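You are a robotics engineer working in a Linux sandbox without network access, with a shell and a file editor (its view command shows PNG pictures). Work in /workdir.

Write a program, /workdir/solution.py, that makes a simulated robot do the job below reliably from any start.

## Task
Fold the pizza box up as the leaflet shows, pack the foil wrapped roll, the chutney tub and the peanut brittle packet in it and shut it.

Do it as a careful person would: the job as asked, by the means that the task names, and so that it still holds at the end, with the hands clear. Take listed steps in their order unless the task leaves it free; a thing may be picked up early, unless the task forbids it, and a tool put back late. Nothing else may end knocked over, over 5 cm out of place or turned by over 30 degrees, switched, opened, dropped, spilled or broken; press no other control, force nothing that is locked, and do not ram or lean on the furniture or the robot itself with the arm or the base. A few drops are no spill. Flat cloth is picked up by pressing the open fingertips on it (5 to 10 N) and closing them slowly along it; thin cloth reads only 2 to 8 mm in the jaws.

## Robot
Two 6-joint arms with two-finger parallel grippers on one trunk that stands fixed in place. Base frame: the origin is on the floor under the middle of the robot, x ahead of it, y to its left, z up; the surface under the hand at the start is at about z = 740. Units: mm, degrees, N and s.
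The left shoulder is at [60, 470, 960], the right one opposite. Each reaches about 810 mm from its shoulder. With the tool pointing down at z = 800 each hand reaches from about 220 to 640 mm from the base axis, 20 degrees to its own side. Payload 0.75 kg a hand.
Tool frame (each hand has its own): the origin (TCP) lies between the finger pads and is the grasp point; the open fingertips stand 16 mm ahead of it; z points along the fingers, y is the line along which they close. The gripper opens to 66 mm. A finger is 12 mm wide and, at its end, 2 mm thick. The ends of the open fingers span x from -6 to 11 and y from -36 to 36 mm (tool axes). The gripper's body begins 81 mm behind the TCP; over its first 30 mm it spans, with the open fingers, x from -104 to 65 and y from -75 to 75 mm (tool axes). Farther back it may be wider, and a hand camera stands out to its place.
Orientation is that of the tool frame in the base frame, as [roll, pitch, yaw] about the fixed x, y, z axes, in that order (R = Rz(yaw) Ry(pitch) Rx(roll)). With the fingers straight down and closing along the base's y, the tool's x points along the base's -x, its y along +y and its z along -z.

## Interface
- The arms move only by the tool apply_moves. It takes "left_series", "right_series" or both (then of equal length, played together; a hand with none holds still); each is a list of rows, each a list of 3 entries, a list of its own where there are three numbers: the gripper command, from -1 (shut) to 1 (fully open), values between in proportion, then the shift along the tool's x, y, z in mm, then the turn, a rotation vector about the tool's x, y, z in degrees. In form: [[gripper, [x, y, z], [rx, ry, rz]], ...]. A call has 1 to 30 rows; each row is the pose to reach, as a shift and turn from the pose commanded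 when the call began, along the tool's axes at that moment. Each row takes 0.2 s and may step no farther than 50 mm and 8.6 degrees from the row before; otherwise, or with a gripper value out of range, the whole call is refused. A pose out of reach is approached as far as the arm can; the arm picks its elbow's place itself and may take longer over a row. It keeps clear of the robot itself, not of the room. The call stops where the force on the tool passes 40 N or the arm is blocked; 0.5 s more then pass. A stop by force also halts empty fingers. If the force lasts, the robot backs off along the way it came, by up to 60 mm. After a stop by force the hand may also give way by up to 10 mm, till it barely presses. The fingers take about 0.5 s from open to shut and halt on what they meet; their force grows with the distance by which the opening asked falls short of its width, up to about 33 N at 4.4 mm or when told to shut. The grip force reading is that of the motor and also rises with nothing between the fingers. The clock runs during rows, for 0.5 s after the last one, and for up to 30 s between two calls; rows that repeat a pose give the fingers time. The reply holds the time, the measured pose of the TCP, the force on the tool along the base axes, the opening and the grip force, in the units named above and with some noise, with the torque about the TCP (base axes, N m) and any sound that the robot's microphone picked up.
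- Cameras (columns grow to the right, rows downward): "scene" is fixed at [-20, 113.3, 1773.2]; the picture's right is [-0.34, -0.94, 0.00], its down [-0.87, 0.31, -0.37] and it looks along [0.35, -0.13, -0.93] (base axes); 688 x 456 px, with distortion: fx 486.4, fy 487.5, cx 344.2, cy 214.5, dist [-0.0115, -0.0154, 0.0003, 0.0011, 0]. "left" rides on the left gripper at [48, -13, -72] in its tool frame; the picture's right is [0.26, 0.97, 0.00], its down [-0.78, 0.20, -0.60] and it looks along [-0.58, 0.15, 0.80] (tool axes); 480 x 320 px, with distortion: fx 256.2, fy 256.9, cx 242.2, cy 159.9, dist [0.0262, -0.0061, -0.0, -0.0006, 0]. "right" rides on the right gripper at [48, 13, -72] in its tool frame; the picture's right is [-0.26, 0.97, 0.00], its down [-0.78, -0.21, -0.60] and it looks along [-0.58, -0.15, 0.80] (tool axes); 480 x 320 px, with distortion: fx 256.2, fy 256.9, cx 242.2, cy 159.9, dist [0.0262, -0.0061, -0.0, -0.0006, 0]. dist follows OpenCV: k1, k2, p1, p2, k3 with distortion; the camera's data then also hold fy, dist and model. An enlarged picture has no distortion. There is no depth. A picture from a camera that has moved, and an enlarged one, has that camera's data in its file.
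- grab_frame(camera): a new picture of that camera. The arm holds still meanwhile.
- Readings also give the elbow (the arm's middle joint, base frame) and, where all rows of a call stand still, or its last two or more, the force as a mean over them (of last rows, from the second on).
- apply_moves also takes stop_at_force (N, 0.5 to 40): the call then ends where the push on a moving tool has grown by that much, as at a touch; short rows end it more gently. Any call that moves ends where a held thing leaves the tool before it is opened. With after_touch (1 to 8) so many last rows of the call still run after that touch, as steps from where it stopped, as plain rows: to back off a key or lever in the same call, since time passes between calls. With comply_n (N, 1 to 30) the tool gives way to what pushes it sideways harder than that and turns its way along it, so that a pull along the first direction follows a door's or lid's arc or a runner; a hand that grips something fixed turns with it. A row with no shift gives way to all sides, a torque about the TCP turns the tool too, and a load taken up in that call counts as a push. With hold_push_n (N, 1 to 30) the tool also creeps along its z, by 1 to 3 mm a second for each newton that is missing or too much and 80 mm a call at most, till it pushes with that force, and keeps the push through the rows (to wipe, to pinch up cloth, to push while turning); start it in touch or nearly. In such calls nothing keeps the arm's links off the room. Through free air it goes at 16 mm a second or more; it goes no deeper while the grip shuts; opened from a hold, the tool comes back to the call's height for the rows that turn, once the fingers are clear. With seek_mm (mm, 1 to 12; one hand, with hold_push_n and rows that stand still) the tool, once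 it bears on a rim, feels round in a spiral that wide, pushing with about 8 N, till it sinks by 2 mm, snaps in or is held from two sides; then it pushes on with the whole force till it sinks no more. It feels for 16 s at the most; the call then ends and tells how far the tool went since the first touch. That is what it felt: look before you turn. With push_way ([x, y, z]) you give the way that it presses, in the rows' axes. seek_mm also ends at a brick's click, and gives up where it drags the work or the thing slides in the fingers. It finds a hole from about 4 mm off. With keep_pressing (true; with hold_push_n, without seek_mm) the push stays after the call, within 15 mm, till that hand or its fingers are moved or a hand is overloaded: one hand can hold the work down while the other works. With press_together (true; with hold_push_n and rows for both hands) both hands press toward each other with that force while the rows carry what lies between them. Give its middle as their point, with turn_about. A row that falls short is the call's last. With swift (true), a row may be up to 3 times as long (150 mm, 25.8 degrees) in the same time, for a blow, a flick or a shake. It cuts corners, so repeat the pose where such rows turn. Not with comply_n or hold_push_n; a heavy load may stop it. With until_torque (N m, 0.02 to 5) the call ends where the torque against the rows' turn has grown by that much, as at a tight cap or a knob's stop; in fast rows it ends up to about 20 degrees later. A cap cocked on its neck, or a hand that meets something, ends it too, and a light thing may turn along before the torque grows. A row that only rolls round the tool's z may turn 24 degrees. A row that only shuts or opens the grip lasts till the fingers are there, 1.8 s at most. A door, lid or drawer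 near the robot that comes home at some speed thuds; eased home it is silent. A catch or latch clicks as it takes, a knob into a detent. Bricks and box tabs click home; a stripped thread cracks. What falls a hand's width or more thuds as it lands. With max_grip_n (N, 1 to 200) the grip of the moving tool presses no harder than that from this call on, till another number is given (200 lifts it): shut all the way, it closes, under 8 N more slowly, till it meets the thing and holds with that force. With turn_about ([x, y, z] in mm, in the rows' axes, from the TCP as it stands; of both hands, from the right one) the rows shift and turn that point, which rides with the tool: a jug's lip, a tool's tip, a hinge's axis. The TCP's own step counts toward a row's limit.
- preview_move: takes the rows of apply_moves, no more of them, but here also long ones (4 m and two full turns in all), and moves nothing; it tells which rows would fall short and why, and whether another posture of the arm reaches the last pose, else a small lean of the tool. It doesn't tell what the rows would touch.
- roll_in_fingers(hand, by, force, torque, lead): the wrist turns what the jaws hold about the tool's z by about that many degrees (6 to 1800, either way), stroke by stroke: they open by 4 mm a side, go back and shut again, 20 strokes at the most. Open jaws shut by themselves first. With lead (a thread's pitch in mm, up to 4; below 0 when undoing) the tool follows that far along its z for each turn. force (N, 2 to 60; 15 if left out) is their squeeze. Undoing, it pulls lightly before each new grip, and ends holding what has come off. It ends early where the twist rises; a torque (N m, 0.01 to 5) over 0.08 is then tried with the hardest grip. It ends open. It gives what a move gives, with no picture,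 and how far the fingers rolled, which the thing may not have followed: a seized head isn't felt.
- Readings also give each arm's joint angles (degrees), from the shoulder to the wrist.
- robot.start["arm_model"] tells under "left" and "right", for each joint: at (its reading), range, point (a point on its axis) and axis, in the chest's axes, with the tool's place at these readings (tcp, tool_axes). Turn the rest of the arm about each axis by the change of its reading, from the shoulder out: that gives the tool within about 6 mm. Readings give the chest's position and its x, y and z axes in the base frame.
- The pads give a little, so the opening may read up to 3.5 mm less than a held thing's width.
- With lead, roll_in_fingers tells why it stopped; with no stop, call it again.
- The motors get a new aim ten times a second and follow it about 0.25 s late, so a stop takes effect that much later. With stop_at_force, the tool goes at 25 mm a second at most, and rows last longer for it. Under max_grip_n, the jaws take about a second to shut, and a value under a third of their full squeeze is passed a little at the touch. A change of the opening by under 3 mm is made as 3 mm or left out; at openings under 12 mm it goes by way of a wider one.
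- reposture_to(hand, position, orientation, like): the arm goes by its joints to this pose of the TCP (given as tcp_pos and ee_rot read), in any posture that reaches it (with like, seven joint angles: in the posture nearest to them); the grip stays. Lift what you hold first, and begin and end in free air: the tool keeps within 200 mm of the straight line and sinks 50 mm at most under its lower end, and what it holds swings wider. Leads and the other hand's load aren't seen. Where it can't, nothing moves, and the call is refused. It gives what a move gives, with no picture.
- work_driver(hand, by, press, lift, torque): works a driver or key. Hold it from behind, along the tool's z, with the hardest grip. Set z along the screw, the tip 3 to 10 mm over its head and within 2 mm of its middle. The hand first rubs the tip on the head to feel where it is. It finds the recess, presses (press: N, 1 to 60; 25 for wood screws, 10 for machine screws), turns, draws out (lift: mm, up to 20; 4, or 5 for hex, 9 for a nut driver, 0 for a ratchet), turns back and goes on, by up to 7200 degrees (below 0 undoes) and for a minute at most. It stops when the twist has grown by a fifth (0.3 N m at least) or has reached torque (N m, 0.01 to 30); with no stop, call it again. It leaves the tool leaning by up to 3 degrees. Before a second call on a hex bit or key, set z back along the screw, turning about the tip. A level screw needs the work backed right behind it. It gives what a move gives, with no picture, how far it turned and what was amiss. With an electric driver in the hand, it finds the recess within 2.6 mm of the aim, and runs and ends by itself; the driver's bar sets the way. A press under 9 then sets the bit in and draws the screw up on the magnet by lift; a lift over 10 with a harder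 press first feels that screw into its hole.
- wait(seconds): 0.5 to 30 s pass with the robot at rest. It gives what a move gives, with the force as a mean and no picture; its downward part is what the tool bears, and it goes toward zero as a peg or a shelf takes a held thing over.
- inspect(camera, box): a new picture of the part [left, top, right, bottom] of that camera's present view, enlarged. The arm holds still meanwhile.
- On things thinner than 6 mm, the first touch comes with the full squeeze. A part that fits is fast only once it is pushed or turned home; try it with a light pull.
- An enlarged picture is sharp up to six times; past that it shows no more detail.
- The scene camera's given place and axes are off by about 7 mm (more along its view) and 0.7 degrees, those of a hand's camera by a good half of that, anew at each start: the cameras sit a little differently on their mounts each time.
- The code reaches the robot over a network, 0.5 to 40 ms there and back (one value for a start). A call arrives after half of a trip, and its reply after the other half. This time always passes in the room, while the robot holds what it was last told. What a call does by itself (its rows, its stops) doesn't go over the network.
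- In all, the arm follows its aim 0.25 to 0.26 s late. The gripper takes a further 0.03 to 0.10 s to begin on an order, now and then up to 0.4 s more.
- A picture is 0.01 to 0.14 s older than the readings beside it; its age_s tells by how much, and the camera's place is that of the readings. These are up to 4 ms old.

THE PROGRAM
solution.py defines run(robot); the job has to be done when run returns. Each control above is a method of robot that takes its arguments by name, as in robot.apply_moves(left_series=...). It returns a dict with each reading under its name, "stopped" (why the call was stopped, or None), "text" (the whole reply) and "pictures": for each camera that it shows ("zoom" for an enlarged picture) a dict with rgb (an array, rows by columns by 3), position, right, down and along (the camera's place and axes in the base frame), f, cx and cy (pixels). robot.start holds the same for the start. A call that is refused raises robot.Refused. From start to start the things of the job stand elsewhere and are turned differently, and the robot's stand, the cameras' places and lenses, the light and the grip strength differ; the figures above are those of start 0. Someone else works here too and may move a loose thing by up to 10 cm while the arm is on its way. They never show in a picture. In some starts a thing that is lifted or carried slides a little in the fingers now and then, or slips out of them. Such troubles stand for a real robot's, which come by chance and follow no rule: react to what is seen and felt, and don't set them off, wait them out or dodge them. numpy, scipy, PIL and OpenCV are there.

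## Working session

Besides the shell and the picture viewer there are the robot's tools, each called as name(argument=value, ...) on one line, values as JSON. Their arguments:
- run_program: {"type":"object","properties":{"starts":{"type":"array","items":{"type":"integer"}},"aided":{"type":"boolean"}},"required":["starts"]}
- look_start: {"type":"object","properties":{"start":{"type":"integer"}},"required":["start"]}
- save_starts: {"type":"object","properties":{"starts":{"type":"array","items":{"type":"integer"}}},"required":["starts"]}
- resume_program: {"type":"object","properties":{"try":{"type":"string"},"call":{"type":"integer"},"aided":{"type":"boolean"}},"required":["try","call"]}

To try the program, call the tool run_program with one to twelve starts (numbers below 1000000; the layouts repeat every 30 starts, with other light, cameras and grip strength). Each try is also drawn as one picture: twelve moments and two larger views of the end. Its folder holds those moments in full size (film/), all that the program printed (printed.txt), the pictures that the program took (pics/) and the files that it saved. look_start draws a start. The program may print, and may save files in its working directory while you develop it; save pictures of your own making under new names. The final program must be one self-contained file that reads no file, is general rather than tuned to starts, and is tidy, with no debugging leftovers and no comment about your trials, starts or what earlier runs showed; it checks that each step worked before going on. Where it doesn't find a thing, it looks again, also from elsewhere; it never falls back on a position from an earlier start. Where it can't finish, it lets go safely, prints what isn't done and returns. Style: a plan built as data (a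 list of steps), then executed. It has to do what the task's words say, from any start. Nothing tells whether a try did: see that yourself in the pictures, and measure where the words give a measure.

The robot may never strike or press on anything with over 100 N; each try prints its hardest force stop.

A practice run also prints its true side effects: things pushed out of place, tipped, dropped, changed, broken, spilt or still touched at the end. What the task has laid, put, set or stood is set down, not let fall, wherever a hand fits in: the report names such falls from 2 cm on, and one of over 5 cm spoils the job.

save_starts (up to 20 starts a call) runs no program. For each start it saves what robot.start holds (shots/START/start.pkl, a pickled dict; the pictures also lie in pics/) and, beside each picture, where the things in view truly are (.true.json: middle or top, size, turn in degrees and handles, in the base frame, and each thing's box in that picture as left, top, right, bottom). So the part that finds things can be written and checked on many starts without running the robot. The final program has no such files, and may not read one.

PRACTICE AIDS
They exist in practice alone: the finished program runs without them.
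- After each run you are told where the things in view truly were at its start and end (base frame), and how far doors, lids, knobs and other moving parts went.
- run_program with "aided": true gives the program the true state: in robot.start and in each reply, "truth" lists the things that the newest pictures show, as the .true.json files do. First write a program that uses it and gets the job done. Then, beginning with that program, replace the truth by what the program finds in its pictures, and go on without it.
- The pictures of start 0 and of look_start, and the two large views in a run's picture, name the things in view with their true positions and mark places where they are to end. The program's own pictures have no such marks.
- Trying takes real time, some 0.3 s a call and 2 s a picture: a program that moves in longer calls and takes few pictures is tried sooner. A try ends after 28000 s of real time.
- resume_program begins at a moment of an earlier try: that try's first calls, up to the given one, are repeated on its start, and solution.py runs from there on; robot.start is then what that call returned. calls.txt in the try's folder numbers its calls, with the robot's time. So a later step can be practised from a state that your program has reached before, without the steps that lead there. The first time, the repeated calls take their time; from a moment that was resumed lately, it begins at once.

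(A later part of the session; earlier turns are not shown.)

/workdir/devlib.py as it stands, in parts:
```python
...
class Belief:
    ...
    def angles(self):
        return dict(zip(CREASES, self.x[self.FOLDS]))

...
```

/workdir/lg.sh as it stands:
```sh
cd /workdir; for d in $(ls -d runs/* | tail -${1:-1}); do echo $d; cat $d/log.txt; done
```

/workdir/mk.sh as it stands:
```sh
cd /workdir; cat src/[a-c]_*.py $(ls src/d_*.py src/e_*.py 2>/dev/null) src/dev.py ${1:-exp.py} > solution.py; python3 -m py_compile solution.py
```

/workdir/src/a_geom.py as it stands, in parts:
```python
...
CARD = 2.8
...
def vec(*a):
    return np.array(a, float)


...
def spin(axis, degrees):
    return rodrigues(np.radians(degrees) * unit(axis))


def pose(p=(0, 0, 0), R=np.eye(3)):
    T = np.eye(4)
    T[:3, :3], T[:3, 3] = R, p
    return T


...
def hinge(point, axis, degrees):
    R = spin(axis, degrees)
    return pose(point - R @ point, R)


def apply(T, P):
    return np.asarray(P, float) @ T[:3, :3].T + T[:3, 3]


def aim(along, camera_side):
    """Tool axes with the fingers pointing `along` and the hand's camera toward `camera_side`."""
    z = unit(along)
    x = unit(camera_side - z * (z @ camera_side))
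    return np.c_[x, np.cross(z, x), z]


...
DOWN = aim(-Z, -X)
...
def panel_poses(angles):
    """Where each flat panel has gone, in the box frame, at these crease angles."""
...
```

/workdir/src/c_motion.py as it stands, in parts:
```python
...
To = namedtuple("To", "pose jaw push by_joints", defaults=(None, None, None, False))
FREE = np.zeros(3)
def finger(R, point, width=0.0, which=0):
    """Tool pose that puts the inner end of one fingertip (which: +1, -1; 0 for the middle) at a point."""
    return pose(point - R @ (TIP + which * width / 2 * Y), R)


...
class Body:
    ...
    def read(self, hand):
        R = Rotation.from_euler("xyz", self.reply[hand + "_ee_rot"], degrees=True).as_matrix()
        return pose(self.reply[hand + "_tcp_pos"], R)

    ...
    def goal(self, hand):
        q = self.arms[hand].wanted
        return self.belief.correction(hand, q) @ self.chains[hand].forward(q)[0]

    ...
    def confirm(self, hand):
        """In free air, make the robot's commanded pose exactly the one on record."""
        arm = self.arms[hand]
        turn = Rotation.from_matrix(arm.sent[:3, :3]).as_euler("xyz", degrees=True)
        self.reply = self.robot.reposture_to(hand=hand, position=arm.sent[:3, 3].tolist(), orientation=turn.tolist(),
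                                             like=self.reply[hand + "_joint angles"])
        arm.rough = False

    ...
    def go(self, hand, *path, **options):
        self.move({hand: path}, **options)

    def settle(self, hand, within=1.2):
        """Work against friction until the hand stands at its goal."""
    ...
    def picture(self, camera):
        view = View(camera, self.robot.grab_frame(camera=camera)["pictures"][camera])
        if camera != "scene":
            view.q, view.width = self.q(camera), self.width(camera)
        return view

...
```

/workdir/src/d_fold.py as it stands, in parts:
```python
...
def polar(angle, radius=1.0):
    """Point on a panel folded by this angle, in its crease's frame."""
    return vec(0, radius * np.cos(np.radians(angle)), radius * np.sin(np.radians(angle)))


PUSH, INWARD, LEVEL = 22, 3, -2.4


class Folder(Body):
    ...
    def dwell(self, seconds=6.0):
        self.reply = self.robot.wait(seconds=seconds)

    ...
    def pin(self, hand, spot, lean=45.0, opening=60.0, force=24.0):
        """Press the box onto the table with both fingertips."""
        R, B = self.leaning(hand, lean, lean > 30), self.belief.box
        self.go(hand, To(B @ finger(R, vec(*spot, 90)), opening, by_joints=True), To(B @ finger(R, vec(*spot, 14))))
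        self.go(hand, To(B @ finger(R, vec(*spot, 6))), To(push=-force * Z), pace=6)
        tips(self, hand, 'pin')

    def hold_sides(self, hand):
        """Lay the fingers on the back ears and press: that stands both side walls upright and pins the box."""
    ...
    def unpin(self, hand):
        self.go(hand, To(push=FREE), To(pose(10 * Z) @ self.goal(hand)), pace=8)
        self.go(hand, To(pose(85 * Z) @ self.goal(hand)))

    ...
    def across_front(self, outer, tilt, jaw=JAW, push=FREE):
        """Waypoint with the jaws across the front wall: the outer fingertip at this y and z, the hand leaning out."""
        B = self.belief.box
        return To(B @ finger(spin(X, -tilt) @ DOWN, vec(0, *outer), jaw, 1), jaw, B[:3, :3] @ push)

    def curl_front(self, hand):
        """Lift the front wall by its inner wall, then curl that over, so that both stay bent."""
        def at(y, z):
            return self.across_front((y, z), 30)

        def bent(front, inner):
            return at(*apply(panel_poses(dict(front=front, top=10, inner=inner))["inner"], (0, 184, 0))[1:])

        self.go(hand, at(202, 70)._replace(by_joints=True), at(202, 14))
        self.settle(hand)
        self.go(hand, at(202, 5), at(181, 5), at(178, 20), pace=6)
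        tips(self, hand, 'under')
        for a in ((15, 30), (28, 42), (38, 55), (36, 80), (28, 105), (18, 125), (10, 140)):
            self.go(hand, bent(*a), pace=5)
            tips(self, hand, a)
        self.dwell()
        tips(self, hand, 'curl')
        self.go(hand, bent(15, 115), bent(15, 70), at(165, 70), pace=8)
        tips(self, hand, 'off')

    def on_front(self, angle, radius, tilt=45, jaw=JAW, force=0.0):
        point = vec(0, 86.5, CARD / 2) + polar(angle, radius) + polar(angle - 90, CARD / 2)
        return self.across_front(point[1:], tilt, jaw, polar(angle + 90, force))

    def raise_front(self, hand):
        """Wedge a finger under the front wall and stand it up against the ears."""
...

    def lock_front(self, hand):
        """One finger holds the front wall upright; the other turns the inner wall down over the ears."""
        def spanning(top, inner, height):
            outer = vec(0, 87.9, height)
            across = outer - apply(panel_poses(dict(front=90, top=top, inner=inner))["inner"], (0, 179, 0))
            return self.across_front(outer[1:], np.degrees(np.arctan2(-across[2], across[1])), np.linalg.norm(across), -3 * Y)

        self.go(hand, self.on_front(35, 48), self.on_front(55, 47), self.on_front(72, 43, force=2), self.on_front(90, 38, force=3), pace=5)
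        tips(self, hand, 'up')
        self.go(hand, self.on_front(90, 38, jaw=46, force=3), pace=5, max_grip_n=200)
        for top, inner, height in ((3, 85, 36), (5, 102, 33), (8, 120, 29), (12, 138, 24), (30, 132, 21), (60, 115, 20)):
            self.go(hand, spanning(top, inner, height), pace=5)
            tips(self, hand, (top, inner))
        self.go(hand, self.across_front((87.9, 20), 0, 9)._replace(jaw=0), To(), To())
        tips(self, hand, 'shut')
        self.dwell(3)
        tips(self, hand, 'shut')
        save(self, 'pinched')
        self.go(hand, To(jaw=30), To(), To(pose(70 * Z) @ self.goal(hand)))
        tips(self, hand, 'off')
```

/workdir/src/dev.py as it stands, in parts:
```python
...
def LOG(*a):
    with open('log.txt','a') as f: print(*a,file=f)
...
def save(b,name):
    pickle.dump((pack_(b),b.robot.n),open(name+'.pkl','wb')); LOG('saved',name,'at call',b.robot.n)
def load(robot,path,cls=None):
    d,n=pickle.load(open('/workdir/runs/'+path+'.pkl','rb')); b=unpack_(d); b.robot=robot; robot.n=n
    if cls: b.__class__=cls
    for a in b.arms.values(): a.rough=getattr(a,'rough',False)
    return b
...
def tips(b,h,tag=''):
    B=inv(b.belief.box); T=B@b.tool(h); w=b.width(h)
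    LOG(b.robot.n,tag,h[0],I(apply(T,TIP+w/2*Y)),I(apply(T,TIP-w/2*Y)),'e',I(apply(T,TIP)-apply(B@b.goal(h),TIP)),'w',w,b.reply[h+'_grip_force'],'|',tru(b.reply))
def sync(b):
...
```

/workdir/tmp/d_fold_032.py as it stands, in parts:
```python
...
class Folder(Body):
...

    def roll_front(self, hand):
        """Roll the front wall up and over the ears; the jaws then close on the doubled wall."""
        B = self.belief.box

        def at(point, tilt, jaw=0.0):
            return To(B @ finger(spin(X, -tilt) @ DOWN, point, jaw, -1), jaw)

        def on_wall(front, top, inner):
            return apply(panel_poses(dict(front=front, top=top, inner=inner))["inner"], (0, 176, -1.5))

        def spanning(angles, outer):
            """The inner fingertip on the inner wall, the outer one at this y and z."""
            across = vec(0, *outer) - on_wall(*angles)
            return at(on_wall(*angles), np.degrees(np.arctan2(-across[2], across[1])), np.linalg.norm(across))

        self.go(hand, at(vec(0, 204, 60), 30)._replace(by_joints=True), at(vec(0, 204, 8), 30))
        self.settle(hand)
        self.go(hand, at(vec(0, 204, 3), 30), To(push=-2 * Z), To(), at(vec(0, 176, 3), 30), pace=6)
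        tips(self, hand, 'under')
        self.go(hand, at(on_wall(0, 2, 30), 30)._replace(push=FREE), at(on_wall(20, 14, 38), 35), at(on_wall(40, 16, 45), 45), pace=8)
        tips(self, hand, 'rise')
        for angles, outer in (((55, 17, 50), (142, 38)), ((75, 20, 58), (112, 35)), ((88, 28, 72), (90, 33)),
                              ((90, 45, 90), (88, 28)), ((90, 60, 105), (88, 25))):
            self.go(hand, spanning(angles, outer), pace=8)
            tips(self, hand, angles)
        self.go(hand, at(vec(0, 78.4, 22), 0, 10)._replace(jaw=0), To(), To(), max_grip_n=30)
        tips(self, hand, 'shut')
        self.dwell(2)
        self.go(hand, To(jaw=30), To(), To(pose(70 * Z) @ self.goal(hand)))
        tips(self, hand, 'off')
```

View /workdir/tmp/a.png

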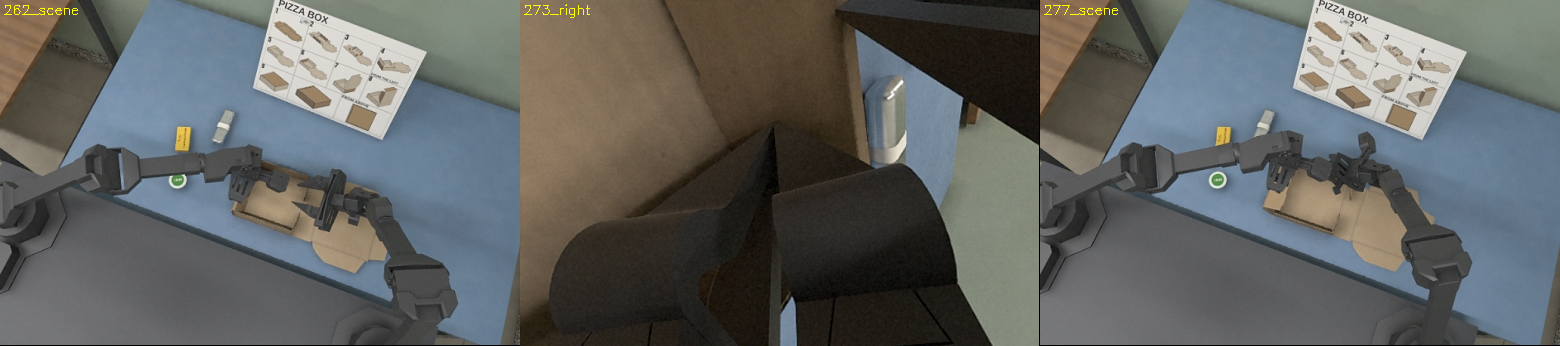

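```bash
cd /workdir
python3 - <<'EOF'
p='/workdir/src/d_fold.py'; s=open(p).read()
s=s.replace('''        for a in ((15, 30), (28, 42), (38, 55), (36, 80), (28, 105), (18, 125), (10, 140)):
            self.go(hand, bent(*a), pace=5)
            tips(self, hand, a)
        self.dwell()''','''        stages = (15, 30), (28, 42), (38, 55), (36, 80), (28, 105), (18, 125), (10, 140), (4, 152)
        self.go(hand, *[bent(*a) for a in stages], To(push=-6 * Z), pace=5)
        self.dwell()''')
a=s.index('    def lock_front'); 
s=s[:a]+'''    def on_rim(self, front, radius, force=0.0):
        """Waypoint with the shut fingertips end-on to the front wall's rim, the hand leaning along the wall."""
        B, R = self.belief.box, spin(X, front - 90) @ aim(vec(0.5, 0, -1), Y)
        point = vec(-28, 86.5, CARD / 2) + polar(front, radius) + polar(front + 90, 4.5)
        return To(B @ finger(R, point), 0, B[:3, :3] @ (polar(front, -force) + polar(front + 90, min(force, 2))))

    def press_rim(self, hand):
        """Bear on the rim, swing the front wall upright and press, which turns the wall top over."""
        front = self.belief.angles["front"]
        self.go(hand, self.on_rim(front, 100)._replace(by_joints=True), self.on_rim(front, 68))
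        self.settle(hand)
        self.go(hand, self.on_rim(front, 59), self.on_rim(front, 59, 10), pace=4)
        tips(self, hand, 'touch')
        self.go(hand, *[self.on_rim(angle, 59, 10) for angle in np.linspace(front, 90, 5)], pace=4)
        tips(self, hand, 'up')
        for force in (20, 26, 32):
            self.go(hand, self.on_rim(90, 55, force), To(), To(), To(), pace=4)
            tips(self, hand, force)
        self.dwell(4)
        tips(self, hand, 'pressed')

    def push_inner(self, hand):
        """Push the inner wall's foot out to the slots."""
        B, R = self.belief.box, aim(vec(0, 1.2, -1), -X)

        def at(y, z, force=0.0):
            return To(B @ finger(R, vec(45, y, z)), 0, force * B[:3, 1])

        self.go(hand, at(10, 110)._replace(by_joints=True), at(52, 80), at(52, 22))
        for y, f in ((68, 0), (73, 0), (78, 0), (78, 4), (78, 9)):
            self.go(hand, at(y, 22, f), To(), pace=3)
            tips(self, hand, (y, f))
        self.go(hand, at(52, 22), at(52, 80), at(10, 110))
'''
open(p,'w').write(s)
EOF
cat > exp.py <<'EOF'

def main(robot):
    b=load(robot,'040_start28/ears',Folder); bel=b.belief; h='left'
    b.confirm(h)
    b.curl_front(h); b.raise_front(h); b.go(h,To(pose(60*Z)@b.goal(h))); b.picture('scene'); sync(b); tips(b,h,'raised')
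    save(b,'raised')
    b.press_rim(h)
    save(b,'pressed')
    b.unpin('right'); b.push_inner('right'); b.unpin(h); b.picture('scene'); tips(b,h,'off')
    save(b,'front')
EOF
sh mk.sh
```

```text
(no output)
```

resume_program(try="040_start28", call=150, aided=true)

```text
start 28: the program ran to its end; ended at 429 s after 38 calls; force stops 0; side effects: none; picture: runs/051_start28/film.png
truly, at the start (base frame, mm): pizza box middle [367.0, -97.0, 741.0], turned -177.0 degrees; foil wrapped roll middle [512.0, 101.0, 752.0], turned -179.0 degrees; pizza box inside top [367.0, -99.0, 743.0], turned -177.0 degrees; chutney tub middle [312.0, 158.0, 752.0], turned 116.0 degrees; peanut brittle packet middle [435.0, 197.0, 749.0], turned -162.0 degrees; pizza box right side middle [260.0, -103.0, 741.0], turned to -0.0 degrees (shut 90.0, open 0.0); pizza box back wall middle [374.0, -209.0, 741.0], turned to -0.0 degrees (shut 90.0, open 0.0); pizza box right back ear middle [267.0, -215.0, 741.0], turned to 0.0 degrees (shut 90.0, open 0.0); pizza box front wall middle [361.0, 15.0, 741.0], turned to -0.0 degrees (shut 90.0, open 0.0); pizza box left side middle [474.0, -91.0, 741.0], turned to -0.0 degrees (shut 90.0, open 0.0); pizza box right front ear middle [254.0, 9.0, 741.0], turned to -0.0 degrees (shut 90.0, open 0.0); pizza box wall top middle [359.0, 44.0, 741.0], turned to -0.0 degrees (shut 90.0, open 0.0); pizza box left back ear middle [480.0, -202.0, 741.0], turned to 0.0 degrees (shut 90.0, open 0.0); pizza box inner wall middle [357.0, 73.0, 741.0], turned to -0.0 degrees (shut 90.0, open 0.0); pizza box lid middle [380.0, -316.0, 741.0], turned to 0.0 degrees (shut 90.0, open 0.0); pizza box left front ear middle [467.0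, 22.0, 741.0], turned to -0.0 degrees (shut 90.0, open 0.0)
truly, at the end (base frame, mm): pizza box middle [367.0, -98.0, 741.0], turned -175.0 degrees; foil wrapped roll middle [512.0, 101.0, 752.0], turned -179.0 degrees; pizza box inside top [367.0, -100.0, 743.0], turned -175.0 degrees; chutney tub middle [312.0, 158.0, 752.0], turned 116.0 degrees; peanut brittle packet middle [435.0, 197.0, 749.0], turned -162.0 degrees; pizza box left side middle [451.0, -91.0, 767.0], turned to 83.3 degrees (shut 90.0, open 0.0); pizza box inner wall middle [358.0, -3.0, 795.0], turned to 86.1 degrees (shut 90.0, open 0.0); pizza box left back ear middle [432.0, -186.0, 770.0], turned to 69.9 degrees (shut 90.0, open 0.0); pizza box left front ear middle [415.0, -8.0, 770.0], turned to 85.2 degrees (shut 90.0, open 0.0); pizza box right front ear middle [304.0, -17.0, 770.0], turned to 83.8 degrees (shut 90.0, open 0.0); pizza box right back ear middle [318.0, -188.0, 770.0], turned to 86.3 degrees (shut 90.0, open 0.0); pizza box front wall middle [358.0, 4.0, 762.0], turned to 51.3 degrees (shut 90.0, open 0.0); pizza box right side middle [283.0, -105.0, 767.0], turned to 84.1 degrees (shut 90.0, open 0.0); pizza box back wall middle [376.0, -210.0, 741.0], turned to 0.0 degrees (shut 90.0, open 0.0); pizza box lid middle [386.0, -317.0, 741.0], turned to 0.0 degrees (shut 90.0, open 0.0); pizza box left lid wing middle [482.0, -312.0, 742.0], turned to 0.0 degrees (shut 90.0, open 0.0)
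truly, parts that move: pizza box right side turns from 90 (shut) to 0 (open) degrees: -0 at the start, -0 to 87.7 on the way, 84.1 at the end; pizza box back wall turns from 90 (shut) to 0 (open) degrees: -0 at the start, -2.4 to 0.1 on the way, 0 at the end; pizza box right back ear turns from 90 (shut) to 0 (open) degrees: 0 at the start, 0 to 86.4 on the way, 86.3 at the end; pizza box front wall turns from 90 (shut) to 0 (open) degrees: -0 at the start, -0 to 89.8 on the way, 51.3 at the end; pizza box left side turns from 90 (shut) to 0 (open) degrees: -0 at the start, -0 to 87.7 on the way, 83.3 at the end; pizza box right front ear turns from 90 (shut) to 0 (open) degrees: -0 at the start, -0 to 89.6 on the way, 83.8 at the end; pizza box wall top turns from 90 (shut) to 0 (open) degrees: -0 at the start, -0.4 to 11.4 on the way, 1.3 at the end; pizza box left back ear turns from 90 (shut) to 0 (open) degrees: 0 at the start, 0 to 86.8 on the way, 69.9 at the end
```

```bash
sh /workdir/lg.sh
```

```text
runs/051_start28
153 under l 0,179,17 0,124,49 e 0,2,-4 w 64.0 0.2 | 361,-104,741 1 t0 ns=82 fs=82 front=4 top=2 inner=22 nfe=84 ffe=86 nbe=86 fbe=87 
156 curl l 3,109,15 3,53,47 e 3,4,-3 w 63.8 0.0 | front=1 top=8 inner=151 
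157 off l -1,164,68 -1,109,100 e -1,0,-3 w 64.0 0.0 | 361,-105,741 1 t0 front=12 top=2 inner=89 
161 under l 3,133,4 3,88,49 e 3,2,0 w 64.0 0.1 | 
163 up l 6,86,43 6,41,89 e 6,0,1 w 64.3 1.0 | front=89 nfe=90 ffe=90 
166 raised l 4,127,88 4,82,134 e 4,1,0 w 64.0 0.1 | front=49 nfe=84 ffe=86 
saved raised at call 166
170 touch l -30,120,48 -30,120,48 e -2,-1,-1 w 0.0 26.4 | 
171 up l -29,83,60 -29,83,60 e -1,1,-1 w 0.0 25.8 | front=84 inner=95 nfe=88 ffe=88 
172 20 l -29,80,59 -29,80,59 e -1,-2,3 w 0.0 26.1 | front=87 inner=102 
173 26 l -29,79,59 -29,79,59 e -1,-3,3 w 0.0 25.5 | 
174 32 l -30,79,59 -30,79,59 e -2,-3,2 w 0.0 25.9 | 
175 pressed l -30,79,59 -30,79,59 e -2,-3,2 w 0.0 26.0 | inner=104 
saved pressed at call 175
180 (68, 0) r 45,73,29 45,73,29 e 0,5,7 w 0.0 25.2 | 365,-100,745 4 t2 ns=86 fs=86 front=89 inner=116 back=-2 
181 (73, 0) r 47,75,23 47,75,23 e 2,2,1 w 0.0 25.0 | 367,-98,745 5 t2 
182 (78, 0) r 49,76,20 49,76,20 e 4,-2,-2 w 0.0 24.2 | inner=114 
183 (78, 4) r 48,80,21 48,80,21 e 3,2,-1 w 0.0 24.5 | 367,-98,745 5 t3 
184 (78, 9) r 45,84,24 45,84,24 e 0,6,2 w 0.0 24.8 | 367,-97,746 5 t3 ns=88 fs=88 
188 off l -29,80,152 -29,80,152 e -1,-2,1 w 0.0 25.9 | 367,-98,741 5 t0 ns=84 fs=83 front=51 inner=86 back=0 nfe=84 ffe=85 fbe=70 
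saved front at call 188
```

```bash
cd /workdir
cat > exp.py <<'EOF'

def main(robot):
    b=load(robot,'051_start28/raised',Folder); bel=b.belief; h='left'
    B=bel.box
    def at(front,r,off,force=0,side=0):
        R=spin(X,min(front,90)-90)@aim(-Z,Y)
        return To(B@finger(R,vec(0,86.5,1.4)+polar(front,r)+polar(front+90,off)),20,B[:3,:3]@(polar(front,-force)+polar(front+90,side)))
    f=bel.angles['front']
    b.go(h,at(f,100,0)._replace(by_joints=True),at(f,68,0)); b.settle(h); tips(b,h,'over')
    b.go(h,at(f,60,0),at(f,59,0,10),pace=4); tips(b,h,'touch')
    b.go(h,*[at(a,59,0,10,2) for a in (65,78,90)],pace=4); tips(b,h,'up')
    for F,S,o in ((18,3,1),(24,6,2),(28,9,4),(30,12,6)):
        b.go(h,at(90,57,o,F,S),To(),To(),To(),pace=4); b.dwell(2); tips(b,h,F); LOG(b.reply['left_contact_force'])
    b.dwell(4); tips(b,h,'dw')
    save(b,'pressed')
    b.picture('left'); b.picture('right')
EOF
sh mk.sh
```

```text
(no output)
```

resume_program(try="051_start28", call=166, aided=true)

```text
start 28: the program ran to its end; ended at 413 s after 15 calls; force stops 0; side effects: snack box is still touched; snack box inner is still touched; picture: runs/052_start28/film.png
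truly, at the start (base frame, mm): pizza box middle [367.0, -97.0, 741.0], turned -177.0 degrees; foil wrapped roll middle [512.0, 101.0, 752.0], turned -179.0 degrees; pizza box inside top [367.0, -99.0, 743.0], turned -177.0 degrees; chutney tub middle [312.0, 158.0, 752.0], turned 116.0 degrees; peanut brittle packet middle [435.0, 197.0, 749.0], turned -162.0 degrees; pizza box right side middle [260.0, -103.0, 741.0], turned to -0.0 degrees (shut 90.0, open 0.0); pizza box back wall middle [374.0, -209.0, 741.0], turned to -0.0 degrees (shut 90.0, open 0.0); pizza box right back ear middle [267.0, -215.0, 741.0], turned to 0.0 degrees (shut 90.0, open 0.0); pizza box front wall middle [361.0, 15.0, 741.0], turned to -0.0 degrees (shut 90.0, open 0.0); pizza box left side middle [474.0, -91.0, 741.0], turned to -0.0 degrees (shut 90.0, open 0.0); pizza box right front ear middle [254.0, 9.0, 741.0], turned to -0.0 degrees (shut 90.0, open 0.0); pizza box wall top middle [359.0, 44.0, 741.0], turned to -0.0 degrees (shut 90.0, open 0.0); pizza box left back ear middle [480.0, -202.0, 741.0], turned to 0.0 degrees (shut 90.0, open 0.0); pizza box inner wall middle [357.0, 73.0, 741.0], turned to -0.0 degrees (shut 90.0, open 0.0); pizza box lid middle [380.0, -316.0, 741.0], turned to 0.0 degrees (shut 90.0, open 0.0); pizza box left front ear middle [467.0, 22.0, 741.0], turned to -0.0 degrees (shut 90.0, open 0.0)
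truly, at the end (base frame, mm): pizza box middle [361.0, -105.0, 741.0], turned -179.0 degrees; foil wrapped roll middle [512.0, 101.0, 752.0], turned -179.0 degrees; pizza box inside top [361.0, -107.0, 743.0], turned -179.0 degrees; chutney tub middle [312.0, 158.0, 752.0], turned 116.0 degrees; peanut brittle packet middle [435.0, 197.0, 749.0], turned -162.0 degrees; pizza box wall top middle [359.0, -20.0, 796.0], turned to 10.8 degrees (shut 90.0, open 0.0); pizza box inner wall middle [360.0, -44.0, 790.0], turned to 98.9 degrees (shut 90.0, open 0.0); pizza box front wall middle [359.0, -19.0, 767.0], turned to 90.9 degrees (shut 90.0, open 0.0); pizza box right front ear middle [303.0, -24.0, 771.0], turned to 92.2 degrees (shut 90.0, open 0.0); pizza box right back ear middle [305.0, -191.0, 771.0], turned to 86.3 degrees (shut 90.0, open 0.0); pizza box left back ear middle [420.0, -189.0, 771.0], turned to 86.7 degrees (shut 90.0, open 0.0); pizza box back wall middle [363.0, -217.0, 741.0], turned to 0.1 degrees (shut 90.0, open 0.0); pizza box right side middle [276.0, -107.0, 767.0], turned to 81.3 degrees (shut 90.0, open 0.0); pizza box left side middle [446.0, -103.0, 767.0], turned to 81.7 degrees (shut 90.0, open 0.0); pizza box lid middle [365.0, -324.0, 742.0], turned to -0.1 degrees (shut 90.0, open 0.0); pizza box right lid wing middle [269.0, -330.0, 742.0], turned to 0.1 degrees (shut 90.0, open 0.0)
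truly, parts that move: pizza box right side turns from 90 (shut) to 0 (open) degrees: -0 at the start, -0 to 82 on the way, 81.3 at the end; pizza box back wall turns from 90 (shut) to 0 (open) degrees: -0 at the start, -0 to 0.1 on the way, 0.1 at the end; pizza box right back ear turns from 90 (shut) to 0 (open) degrees: 0 at the start, 0 to 86.4 on the way, 86.3 at the end; pizza box front wall turns from 90 (shut) to 0 (open) degrees: -0 at the start, -0 to 90.9 on the way, 90.9 at the end; pizza box left side turns from 90 (shut) to 0 (open) degrees: -0 at the start, -0 to 82 on the way, 81.7 at the end; pizza box right front ear turns from 90 (shut) to 0 (open) degrees: -0 at the start, -0 to 92.2 on the way, 92.2 at the end; pizza box wall top turns from 90 (shut) to 0 (open) degrees: -0 at the start, -0.4 to 11.4 on the way, 10.8 at the end; pizza box left back ear turns from 90 (shut) to 0 (open) degrees: 0 at the start, 0 to 86.8 on the way, 86.7 at the end
```

```bash
sh /workdir/lg.sh
```

```text
runs/052_start28
168 over l 11,130,53 -10,130,53 e 0,-1,0 w 20.8 0.1 | 361,-105,741 1 t0 ns=81 fs=82 front=49 inner=89 nfe=84 ffe=86 nbe=86 fbe=87 
169 touch l 8,125,44 -13,125,44 e -2,0,-2 w 20.8 0.0 | 
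170 up l 9,87,59 -12,87,59 e -1,1,-2 w 20.6 0.0 | front=87 inner=93 nfe=89 ffe=89 
172 18 l 9,86,59 -11,86,59 e -1,0,0 w 20.6 0.0 | 
[-6.4, 10.4, 10.5]
174 24 l 9,83,58 -12,83,58 e -1,-2,0 w 20.6 0.0 | front=90 inner=102 
[-4.4, 8.7, 15.0]
176 28 l 9,82,58 -12,82,58 e -1,0,-1 w 20.6 0.0 | nfe=91 ffe=92 
[-3.0, 7.7, 19.6]
178 30 l 9,81,58 -11,81,58 e -1,0,-1 w 20.2 0.0 | inner=99 
[-9.7, 18.8, 23.0]
179 dw l 9,81,58 -11,81,58 e -1,0,-1 w 20.2 0.1 | 
saved pressed at call 179
```

```bash
cd /workdir && sed -i 's/aim(vec(0, 1.2, -1), -X)/aim(vec(0, 0.72, -1), -X)/; s/vec(45, y, z)), 0, force/vec(50, y, z)), 0, force/; s/at(10, 110)._replace(by_joints=True), at(52, 80), at(52, 22))/at(10, 110)._replace(by_joints=True), at(50, 80), at(55, 24))/; s/self.go(hand, at(52, 22), at(52, 80), at(10, 110))/self.go(hand, at(55, 24), at(50, 80), at(10, 110))/' src/d_fold.py && cat > exp.py <<'EOF'

def main(robot):
    b=load(robot,'047_start28/rolled',Folder); bel=b.belief; h='left'
    b.unpin('right'); b.picture('scene'); sync(b); b.pin('right',(0,-28),20)
    b.press_rim(h)
    save(b,'pressed')
    b.unpin('right'); b.push_inner('right'); b.unpin(h); b.picture('scene'); tips(b,h,'off')
    save(b,'front')
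EOF
sh mk.sh
```

```text
(no output)
```

resume_program(try="047_start28", call=197, aided=true)

```text
start 28: the program ran to its end; ended at 482 s after 24 calls; force stops 0; side effects: none; picture: runs/053_start28/film.png
truly, at the start (base frame, mm): pizza box middle [367.0, -97.0, 741.0], turned -177.0 degrees; foil wrapped roll middle [512.0, 101.0, 752.0], turned -179.0 degrees; pizza box inside top [367.0, -99.0, 743.0], turned -177.0 degrees; chutney tub middle [312.0, 158.0, 752.0], turned 116.0 degrees; peanut brittle packet middle [435.0, 197.0, 749.0], turned -162.0 degrees; pizza box right side middle [260.0, -103.0, 741.0], turned to -0.0 degrees (shut 90.0, open 0.0); pizza box back wall middle [374.0, -209.0, 741.0], turned to -0.0 degrees (shut 90.0, open 0.0); pizza box right back ear middle [267.0, -215.0, 741.0], turned to 0.0 degrees (shut 90.0, open 0.0); pizza box front wall middle [361.0, 15.0, 741.0], turned to -0.0 degrees (shut 90.0, open 0.0); pizza box left side middle [474.0, -91.0, 741.0], turned to -0.0 degrees (shut 90.0, open 0.0); pizza box right front ear middle [254.0, 9.0, 741.0], turned to -0.0 degrees (shut 90.0, open 0.0); pizza box wall top middle [359.0, 44.0, 741.0], turned to -0.0 degrees (shut 90.0, open 0.0); pizza box left back ear middle [480.0, -202.0, 741.0], turned to 0.0 degrees (shut 90.0, open 0.0); pizza box inner wall middle [357.0, 73.0, 741.0], turned to -0.0 degrees (shut 90.0, open 0.0); pizza box lid middle [380.0, -316.0, 741.0], turned to 0.0 degrees (shut 90.0, open 0.0); pizza box left front ear middle [467.0, 22.0, 741.0], turned to -0.0 degrees (shut 90.0, open 0.0)
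truly, at the end (base frame, mm): pizza box middle [366.0, -110.0, 741.0], turned -177.0 degrees; foil wrapped roll middle [512.0, 101.0, 752.0], turned -179.0 degrees; pizza box inside top [366.0, -111.0, 743.0], turned -177.0 degrees; chutney tub middle [312.0, 158.0, 752.0], turned 116.0 degrees; peanut brittle packet middle [435.0, 197.0, 749.0], turned -162.0 degrees; pizza box left side middle [450.0, -105.0, 767.0], turned to 83.9 degrees (shut 90.0, open 0.0); pizza box inner wall middle [361.0, -16.0, 795.0], turned to 81.8 degrees (shut 90.0, open 0.0); pizza box left back ear middle [427.0, -191.0, 770.0], turned to 86.8 degrees (shut 90.0, open 0.0); pizza box left front ear middle [416.0, -21.0, 770.0], turned to 85.6 degrees (shut 90.0, open 0.0); pizza box wall top middle [359.0, 8.0, 785.0], turned to 32.4 degrees (shut 90.0, open 0.0); pizza box front wall middle [360.0, -7.0, 762.0], turned to 52.4 degrees (shut 90.0, open 0.0); pizza box right side middle [282.0, -114.0, 767.0], turned to 84.4 degrees (shut 90.0, open 0.0); pizza box right back ear middle [316.0, -198.0, 770.0], turned to 86.4 degrees (shut 90.0, open 0.0); pizza box back wall middle [373.0, -222.0, 741.0], turned to -0.0 degrees (shut 90.0, open 0.0); pizza box lid middle [379.0, -329.0, 741.0], turned to 0.0 degrees (shut 90.0, open 0.0); pizza box left lid wing middle [476.0, -326.0, 742.0], turned to 0.0 degrees (shut 90.0, open 0.0)
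truly, parts that move: pizza box right side turns from 90 (shut) to 0 (open) degrees: -0 at the start, -0 to 92 on the way, 84.4 at the end; pizza box back wall turns from 90 (shut) to 0 (open) degrees: -0 at the start, -1.7 to 0.8 on the way, -0 at the end; pizza box right back ear turns from 90 (shut) to 0 (open) degrees: 0 at the start, 0 to 89.6 on the way, 86.4 at the end; pizza box front wall turns from 90 (shut) to 0 (open) degrees: -0 at the start, -0 to 90.5 on the way, 52.4 at the end; pizza box left side turns from 90 (shut) to 0 (open) degrees: -0 at the start, -0 to 91.8 on the way, 83.9 at the end; pizza box right front ear turns from 90 (shut) to 0 (open) degrees: -0 at the start, -0 to -0 on the way, -0 at the end; pizza box wall top turns from 90 (shut) to 0 (open) degrees: -0 at the start, -0 to 58.3 on the way, 32.4 at the end; pizza box left back ear turns from 90 (shut) to 0 (open) degrees: 0 at the start, 0 to 89.1 on the way, 86.8 at the end
```

```bash
sh /workdir/lg.sh
```

```text
runs/053_start28
202 pin r 26,-29,3 -33,-29,3 e -3,-1,-3 w 59.6 0.0 | 360,-109,741 1 t0 ns=84 fs=84 front=52 top=32 inner=82 nbe=86 fbe=87 
204 touch l -32,119,49 -32,119,49 e -4,0,-2 w 0.0 24.9 | 
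205 up l -31,85,56 -31,85,56 e -3,3,-4 w 0.0 25.5 | front=62 
206 20 l -31,84,53 -31,84,53 e -3,2,-4 w 0.0 25.0 | ns=90 fs=90 top=37 
207 26 l -32,84,52 -32,84,52 e -4,2,-4 w 0.0 25.8 | 
208 32 l -32,84,52 -32,84,52 e -4,2,-4 w 0.0 25.2 | top=40 
209 pressed l -31,85,52 -31,85,52 e -3,3,-4 w 0.0 25.3 | 
saved pressed at call 209
213 (68, 0) r 53,62,19 53,62,19 e 3,-6,-3 w 0.0 0.0 | 360,-110,742 1 t0 front=61 inner=81 
214 (73, 0) r 55,63,17 55,63,17 e 5,-10,-5 w 0.0 0.1 | 361,-110,743 1 t1 
215 (78, 0) r 56,65,17 56,65,17 e 6,-13,-5 w 0.0 0.0 | 363,-109,743 2 t1 
216 (78, 4) r 57,67,18 57,67,18 e 7,-11,-4 w 0.0 0.0 | 365,-108,744 3 t2 back=-2 
217 (78, 9) r 57,67,19 57,67,19 e 7,-11,-3 w 0.0 0.1 | 365,-108,744 3 t1 
221 off l -25,82,152 -25,82,152 e 3,0,0 w 0.0 25.5 | 366,-110,741 3 t0 ns=84 fs=84 front=52 top=32 back=-0 
saved front at call 221
```

```bash
cd /workdir && cat > exp.py <<'EOF'

def main(robot):
    b=load(robot,'047_start28/pressed',Folder); bel=b.belief; h='right'
    B=bel.box
    b.unpin('right'); b.picture('scene'); tips(b,'left','free')
    G=b.goal('left'); P=apply(B,(-21,82,54))
    b.go('left',*[To(hinge(P,B[:3,1],-a)@G) for a in (10,20,28)],pace=8); tips(b,'left','lean')
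    save(b,'leant')
    R=aim(vec(0,0.72,-1),-X)
    def at(y,z,f=0): return To(B@finger(R,vec(55,y,z)),0,B[:3,:3]@(f*Y))
    b.go(h,at(10,110)._replace(by_joints=True),at(48,80),at(55,22)); tips(b,h,'ready')
    for y in (66,70,72,74,76,78):
        b.go(h,at(y,20,1),To(),pace=3); tips(b,h,y)
    for f in (5,8,12):
        b.go(h,at(78,20,f),To(),To(),pace=3); tips(b,h,f)
    b.picture('right')
    b.go(h,at(55,24),at(48,80),at(10,110)); b.unpin('left'); b.picture('scene'); tips(b,h,'off')
    save(b,'front')
EOF
sh mk.sh
```

```text
(no output)
```

resume_program(try="047_start28", call=208, aided=true)

```text
start 28: the program ran to its end; ended at 483 s after 19 calls; force stops 0; side effects: none; picture: runs/054_start28/film.png
truly, at the start (base frame, mm): pizza box middle [367.0, -97.0, 741.0], turned -177.0 degrees; foil wrapped roll middle [512.0, 101.0, 752.0], turned -179.0 degrees; pizza box inside top [367.0, -99.0, 743.0], turned -177.0 degrees; chutney tub middle [312.0, 158.0, 752.0], turned 116.0 degrees; peanut brittle packet middle [435.0, 197.0, 749.0], turned -162.0 degrees; pizza box right side middle [260.0, -103.0, 741.0], turned to -0.0 degrees (shut 90.0, open 0.0); pizza box back wall middle [374.0, -209.0, 741.0], turned to -0.0 degrees (shut 90.0, open 0.0); pizza box right back ear middle [267.0, -215.0, 741.0], turned to 0.0 degrees (shut 90.0, open 0.0); pizza box front wall middle [361.0, 15.0, 741.0], turned to -0.0 degrees (shut 90.0, open 0.0); pizza box left side middle [474.0, -91.0, 741.0], turned to -0.0 degrees (shut 90.0, open 0.0); pizza box right front ear middle [254.0, 9.0, 741.0], turned to -0.0 degrees (shut 90.0, open 0.0); pizza box wall top middle [359.0, 44.0, 741.0], turned to -0.0 degrees (shut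 90.0, open 0.0); pizza box left back ear middle [480.0, -202.0, 741.0], turned to 0.0 degrees (shut 90.0, open 0.0); pizza box inner wall middle [357.0, 73.0, 741.0], turned to -0.0 degrees (shut 90.0, open 0.0); pizza box lid middle [380.0, -316.0, 741.0], turned to 0.0 degrees (shut 90.0, open 0.0); pizza box left front ear middle [467.0, 22.0, 741.0], turned to -0.0 degrees (shut 90.0, open 0.0)
truly, at the end (base frame, mm): pizza box middle [365.0, -109.0, 741.0], turned -176.0 degrees; foil wrapped roll middle [512.0, 101.0, 752.0], turned -179.0 degrees; pizza box inside top [366.0, -110.0, 743.0], turned -176.0 degrees; chutney tub middle [312.0, 158.0, 752.0], turned 116.0 degrees; peanut brittle packet middle [435.0, 197.0, 749.0], turned -162.0 degrees; pizza box left side middle [449.0, -103.0, 767.0], turned to 85.1 degrees (shut 90.0, open 0.0); pizza box inner wall middle [359.0, -17.0, 794.0], turned to 71.4 degrees (shut 90.0, open 0.0); pizza box left back ear middle [427.0, -189.0, 769.0], turned to 86.7 degrees (shut 90.0, open 0.0); pizza box left front ear middle [414.0, -20.0, 769.0], turned to 85.8 degrees (shut 90.0, open 0.0); pizza box wall top middle [357.0, 8.0, 786.0], turned to 43.3 degrees (shut 90.0, open 0.0); pizza box front wall middle [358.0, -7.0, 762.0], turned to 53.2 degrees (shut 90.0, open 0.0); pizza box right back ear middle [316.0, -197.0, 769.0], turned to 86.3 degrees (shut 90.0, open 0.0); pizza box right side middle [282.0, -115.0, 767.0], turned to 85.5 degrees (shut 90.0, open 0.0); pizza box back wall middle [373.0, -221.0, 742.0], turned to -0.0 degrees (shut 90.0, open 0.0); pizza box lid middle [381.0, -327.0, 741.0], turned to 0.0 degrees (shut 90.0, open 0.0); pizza box left lid wing middle [478.0, -324.0, 742.0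], turned to 0.0 degrees (shut 90.0, open 0.0)
truly, parts that move: pizza box right side turns from 90 (shut) to 0 (open) degrees: -0 at the start, -0 to 91.8 on the way, 85.5 at the end; pizza box back wall turns from 90 (shut) to 0 (open) degrees: -0 at the start, -2.2 to 0.1 on the way, -0 at the end; pizza box right back ear turns from 90 (shut) to 0 (open) degrees: 0 at the start, 0 to 88.8 on the way, 86.3 at the end; pizza box front wall turns from 90 (shut) to 0 (open) degrees: -0 at the start, -0 to 89 on the way, 53.2 at the end; pizza box left side turns from 90 (shut) to 0 (open) degrees: -0 at the start, -0 to 91.8 on the way, 85.1 at the end; pizza box right front ear turns from 90 (shut) to 0 (open) degrees: -0 at the start, -0 to -0 on the way, -0 at the end; pizza box wall top turns from 90 (shut) to 0 (open) degrees: -0 at the start, -0 to 91.9 on the way, 43.3 at the end; pizza box left back ear turns from 90 (shut) to 0 (open) degrees: 0 at the start, 0 to 88.1 on the way, 86.7 at the end
```

```bash
sh /workdir/lg.sh
```

```text
runs/054_start28
211 free l 17,82,52 -22,82,52 e -2,0,-4 w 39.1 0.3 | 360,-109,745 1 t2 ns=91 fs=90 front=89 top=92 inner=70 back=-2 nbe=86 fbe=87 
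212 lean l 13,83,72 -23,82,54 e -2,1,-2 w 39.9 0.0 | 360,-109,746 1 t3 top=90 
saved leant at call 212
213 ready r 51,59,23 51,59,23 e -4,4,1 w 0.0 0.0 | 359,-108,744 0 t2 
214 66 r 54,67,21 54,67,21 e -1,1,1 w 0.0 0.1 | 359,-107,744 1 t2 
215 70 r 54,69,20 54,69,20 e -1,-1,0 w 0.0 0.0 | inner=74 
216 72 r 55,70,19 55,70,19 e 0,-2,-1 w 0.0 0.0 | 360,-106,743 1 t1 
217 74 r 56,71,19 56,71,19 e 1,-3,-1 w 0.0 0.0 | 360,-106,743 2 t1 
218 76 r 57,72,20 57,72,20 e 2,-4,0 w 0.0 0.1 | 361,-105,742 2 t0 
219 78 r 58,74,20 58,74,20 e 3,-4,0 w 0.0 0.0 | 362,-104,742 3 t0 
220 5 r 58,75,20 58,75,20 e 3,-3,0 w 0.0 0.1 | 363,-103,742 3 t0 
221 8 r 59,76,22 59,76,22 e 4,-2,2 w 0.0 0.1 | 363,-103,742 4 t0 back=-0 
222 12 r 59,77,23 59,77,23 e 4,-1,3 w 0.0 0.0 | 364,-102,742 4 t0 
227 off r 52,10,110 52,10,110 e -3,0,0 w 0.0 0.0 | 365,-109,741 4 t0 ns=86 fs=85 front=53 top=43 inner=71 
saved front at call 227
```

```bash
cd /workdir
for r in 041 042 043; do echo $r; tail -22 runs/${r}_start28/log.txt | cut -c1-150; done
```

```text
041
156 (15, 30) l -2,167,46 -2,111,78 e -2,2,-4 w 64.0 0.5 | front=14 top=7 inner=32 
157 (28, 42) l -3,147,66 -2,91,97 e -2,3,-3 w 64.3 1.3 | front=26 top=10 inner=39 
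158 (38, 55) l -2,126,77 -2,70,109 e -2,3,0 w 64.3 1.4 | front=38 top=13 inner=46 
159 (36, 80) l -1,112,71 0,56,103 e 0,2,1 w 64.0 0.4 | inner=66 
160 (28, 105) l -1,106,56 -1,51,88 e -1,1,1 w 64.0 0.4 | front=30 inner=95 
161 (18, 125) l -1,106,41 -1,51,73 e -1,1,1 w 64.0 0.2 | front=20 inner=118 
162 (10, 140) l -1,106,29 -1,51,61 e -1,1,1 w 63.8 0.1 | 361,-105,741 1 t0 front=12 top=10 inner=135 
163 curl l -1,107,28 -1,51,60 e -1,1,0 w 63.8 0.1 | top=9 inner=137 
164 off l -3,164,70 -4,108,102 e -3,-1,-1 w 64.0 0.2 | front=16 top=2 inner=80 
saved creased at call 164
169 under l 0,133,5 0,87,50 e 0,1,1 w 64.0 0.0 | 
170 up l 2,88,43 2,43,88 e 2,1,1 w 64.3 1.1 | front=88 nfe=89 ffe=89 
171 over l 1,88,41 1,56,74 e 1,0,0 w 46.0 0.7 | 
172 (10, 85) l 2,86,39 2,52,61 e 2,-2,3 w 40.3 0.7 | front=90 inner=85 
173 (20, 100) l 3,86,37 3,54,50 e 3,-2,6 w 34.0 0.6 | top=4 inner=103 nfe=92 ffe=92 
174 (40, 105) l 3,85,37 3,59,45 e 3,-4,12 w 27.3 8.9 | top=8 inner=112 ffe=90 
175 (60, 115) l 3,85,37 3,63,45 e 3,-8,18 w 23.1 29.1 | top=9 inner=115 nfe=90 
176 shut l 3,85,41 3,65,42 e 3,-9,22 w 19.9 26.1 | ns=84 fs=84 top=17 
177 shut l 3,85,41 3,69,41 e 3,-7,21 w 16.2 19.9 | 361,-106,741 1 t0 ns=86 fs=86 inner=126 
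saved pinched at call 177
178 off l 0,97,93 0,67,94 e 0,-1,3 w 30.0 0.1 | 361,-105,741 1 t0 fs=83 front=51 top=6 inner=81 nfe=84 ffe=86 
saved front at call 181
042
169 hold r 34,-58,50 -30,-59,49 e 2,2,5 w 63.6 0.0 | 361,-104,741 1 t0 ns=84 fs=81 front=16 inner=80 nfe=84 ffe=86 nbe=88 fbe=89 
saved held at call 170
174 under l 2,134,4 2,88,49 e 2,2,0 w 64.0 0.1 | 
175 up l 6,91,45 6,46,90 e 6,4,3 w 64.3 0.9 | 361,-104,743 1 t1 front=82 nfe=88 ffe=88 
176 over l 5,91,44 5,58,76 e 5,3,2 w 46.0 0.4 | 
177 (3, 85) l 5,89,41 5,53,65 e 5,2,3 w 43.3 1.2 | 361,-104,741 1 t0 front=85 inner=84 
178 (5, 102) l 5,89,39 5,52,55 e 5,0,4 w 40.3 0.0 | 361,-105,741 1 t0 top=3 inner=98 
179 (8, 120) l 5,86,36 5,55,45 e 5,-2,6 w 31.7 0.4 | front=90 top=5 inner=111 nfe=90 ffe=90 
180 (12, 138) l 5,85,36 5,62,43 e 5,-4,12 w 24.4 12.5 | fs=83 top=10 inner=117 
181 (30, 132) l 5,85,36 5,65,43 e 5,-5,16 w 21.2 18.4 | top=13 inner=119 
182 (60, 115) l 5,85,36 5,68,39 e 5,-6,17 w 17.4 32.3 | fs=85 top=23 
183 shut l 5,85,36 5,70,37 e 5,-6,17 w 14.5 23.3 | ns=86 top=30 inner=124 fbe=88 
184 shut l 5,85,36 5,71,37 e 5,-6,16 w 13.7 20.4 | top=32 
saved pinched at call 184
185 off l 0,98,93 0,69,93 e 0,0,3 w 29.6 0.0 | 361,-105,742 1 t0 front=52 top=15 inner=81 nfe=84 ffe=86 
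saved front at call 188
043
170 hold r 24,-61,43 -20,-61,43 e 2,-1,-2 w 44.5 0.2 | 361,-104,741 1 t0 ns=89 fs=88 front=16 inner=80 nfe=84 ffe=86 nbe=86 fbe=87 
saved held at call 171
174 under l 0,132,4 0,86,49 e 0,0,0 w 64.0 0.0 | 
175 up l 5,91,42 5,46,88 e 5,4,0 w 64.5 1.4 | 361,-106,760 1 t13 fs=90 front=25 back=13 nbe=95 fbe=95 
176 over l 0,88,42 1,56,75 e 0,0,1 w 46.2 0.4 | 361,-107,762 1 t14 front=22 
177 (3, 85) l 1,88,38 1,51,63 e 1,0,1 w 43.7 1.5 | 361,-107,761 1 t13 front=32 nfe=86 
178 (5, 102) l 2,87,35 2,51,51 e 2,-1,0 w 39.9 1.2 | 361,-107,762 1 t14 front=39 
179 (8, 120) l 2,88,32 2,56,42 e 2,-1,3 w 33.2 4.9 | 361,-106,761 1 t13 front=47 nfe=87 
180 (12, 138) l 2,92,24 2,61,33 e 2,-1,2 w 32.5 31.5 | 361,-106,757 1 t11 top=2 inner=82 back=11 nbe=93 fbe=92 
181 (30, 132) l 2,93,20 2,62,29 e 2,-2,1 w 32.5 31.4 | 361,-106,756 1 t9 
182 (60, 115) l 1,95,22 1,63,27 e 1,-3,4 w 32.5 30.8 | 361,-105,756 1 t10 front=54 ffe=88 fbe=90 
183 shut l 1,96,24 1,64,24 e 1,-4,4 w 31.7 28.0 | 360,-105,755 2 t9 front=63 inner=79 back=9 nbe=90 
184 shut l 1,95,24 1,64,24 e 1,-4,4 w 31.5 27.8 | ns=91 fbe=89 
saved pinched at call 184
185 off l -1,97,88 -1,66,89 e -1,-2,-1 w 31.3 8.3 | 358,-97,788 1 t31 front=36 inner=83 back=29 lid=2 nbe=86 fbe=85 
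saved front at call 188
```

```bash
cd /workdir && python3 - <<'EOF'
p='/workdir/src/d_fold.py'; s=open(p).read()
s=s.replace('finger(spin(X, -tilt) @ DOWN, vec(0, *outer), jaw, 1)','finger(spin(X, -tilt) @ DOWN, vec(FRONT_STATION, *outer), jaw, 1)')
s=s.replace('PUSH, INWARD, LEVEL = 22, 3, -2.4','PUSH, INWARD, LEVEL = 22, 3, -2.4\nFRONT_STATION = 25')
a=s.index('    def on_rim'); 
s=s[:a]+'''    def roll_front(self, hand):
        """One finger holds the front wall upright; the other turns the inner wall down over the ears."""
        def spanning(top, inner, height, down):
            outer = vec(0, 87.9, height)
            across = outer - apply(panel_poses(dict(front=90, top=top, inner=inner))["inner"], (0, 181, 0))
            tilt = np.degrees(np.arctan2(-across[2], across[1]))
            return self.across_front(outer[1:], tilt, np.linalg.norm(across), vec(0, -3, -down))

        self.go(hand, self.on_front(35, 48)._replace(by_joints=True), self.on_front(55, 47), self.on_front(72, 43, force=2),
                self.on_front(90, 38, force=3), pace=5)
        tips(self, hand, 'up')
        self.go(hand, self.on_front(90, 38, jaw=48, force=3), pace=5, max_grip_n=200)
        for stage in ((3, 85, 36, 0), (5, 102, 33, 1), (8, 120, 29, 3), (12, 138, 24, 5), (25, 140, 20, 6)):
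            self.go(hand, spanning(*stage), pace=5)
            tips(self, hand, stage)
        self.go(hand, self.across_front((87.9, 18), 0, 12, -6 * Z), To(self.across_front((87.9, 18), 0, 9).pose, 0), To(), To())
        tips(self, hand, 'shut')
        self.dwell(4)
        tips(self, hand, 'shut')

    def press_rim(self, hand):
        """Press the pinched double wall's rim down until the tabs click into the floor."""
        B, R = self.belief.box, aim(vec(0.45, 0.2, -1), -Y)

        def at(z, force=0.0):
            return To(B @ finger(R, vec(-55, 81, z)), 0, -force * Z)

        self.go(hand, To(B @ finger(R, vec(-60, 20, 110)), 0, by_joints=True), at(80), at(66))
        self.settle(hand)
        tips(self, hand, 'above')
        self.go(hand, at(57), at(56, 10), pace=4)
        tips(self, hand, 'touch')
        self.go("left", To(push=FREE), To(), max_grip_n=7)
        tips(self, 'left', 'eased')
        for force in (18, 24, 29, 34):
            self.go(hand, at(54, force), To(), To(), To(), To(), To(), pace=4)
            tips(self, hand, force)
        self.dwell(4)
        tips(self, hand, 'pressed')
'''
open(p,'w').write(s)
EOF
cat > exp.py <<'EOF'

def main(robot):
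    b=load(robot,'051_start28/raised',Folder); bel=b.belief; h='left'
    b.unpin('right'); b.hold_sides('right')
    b.roll_front(h)
    b.unpin('right'); b.picture('scene'); tips(b,h,'free'); sync(b)
    save(b,'pinched')
    b.press_rim('right')
    save(b,'pressed')
    b.unpin('right'); b.go(h,To(jaw=30),To(),To(pose(70*Z)@b.goal(h))); b.picture('scene'); tips(b,h,'off')
    save(b,'front')
EOF
sh mk.sh
```

```text
(no output)
```

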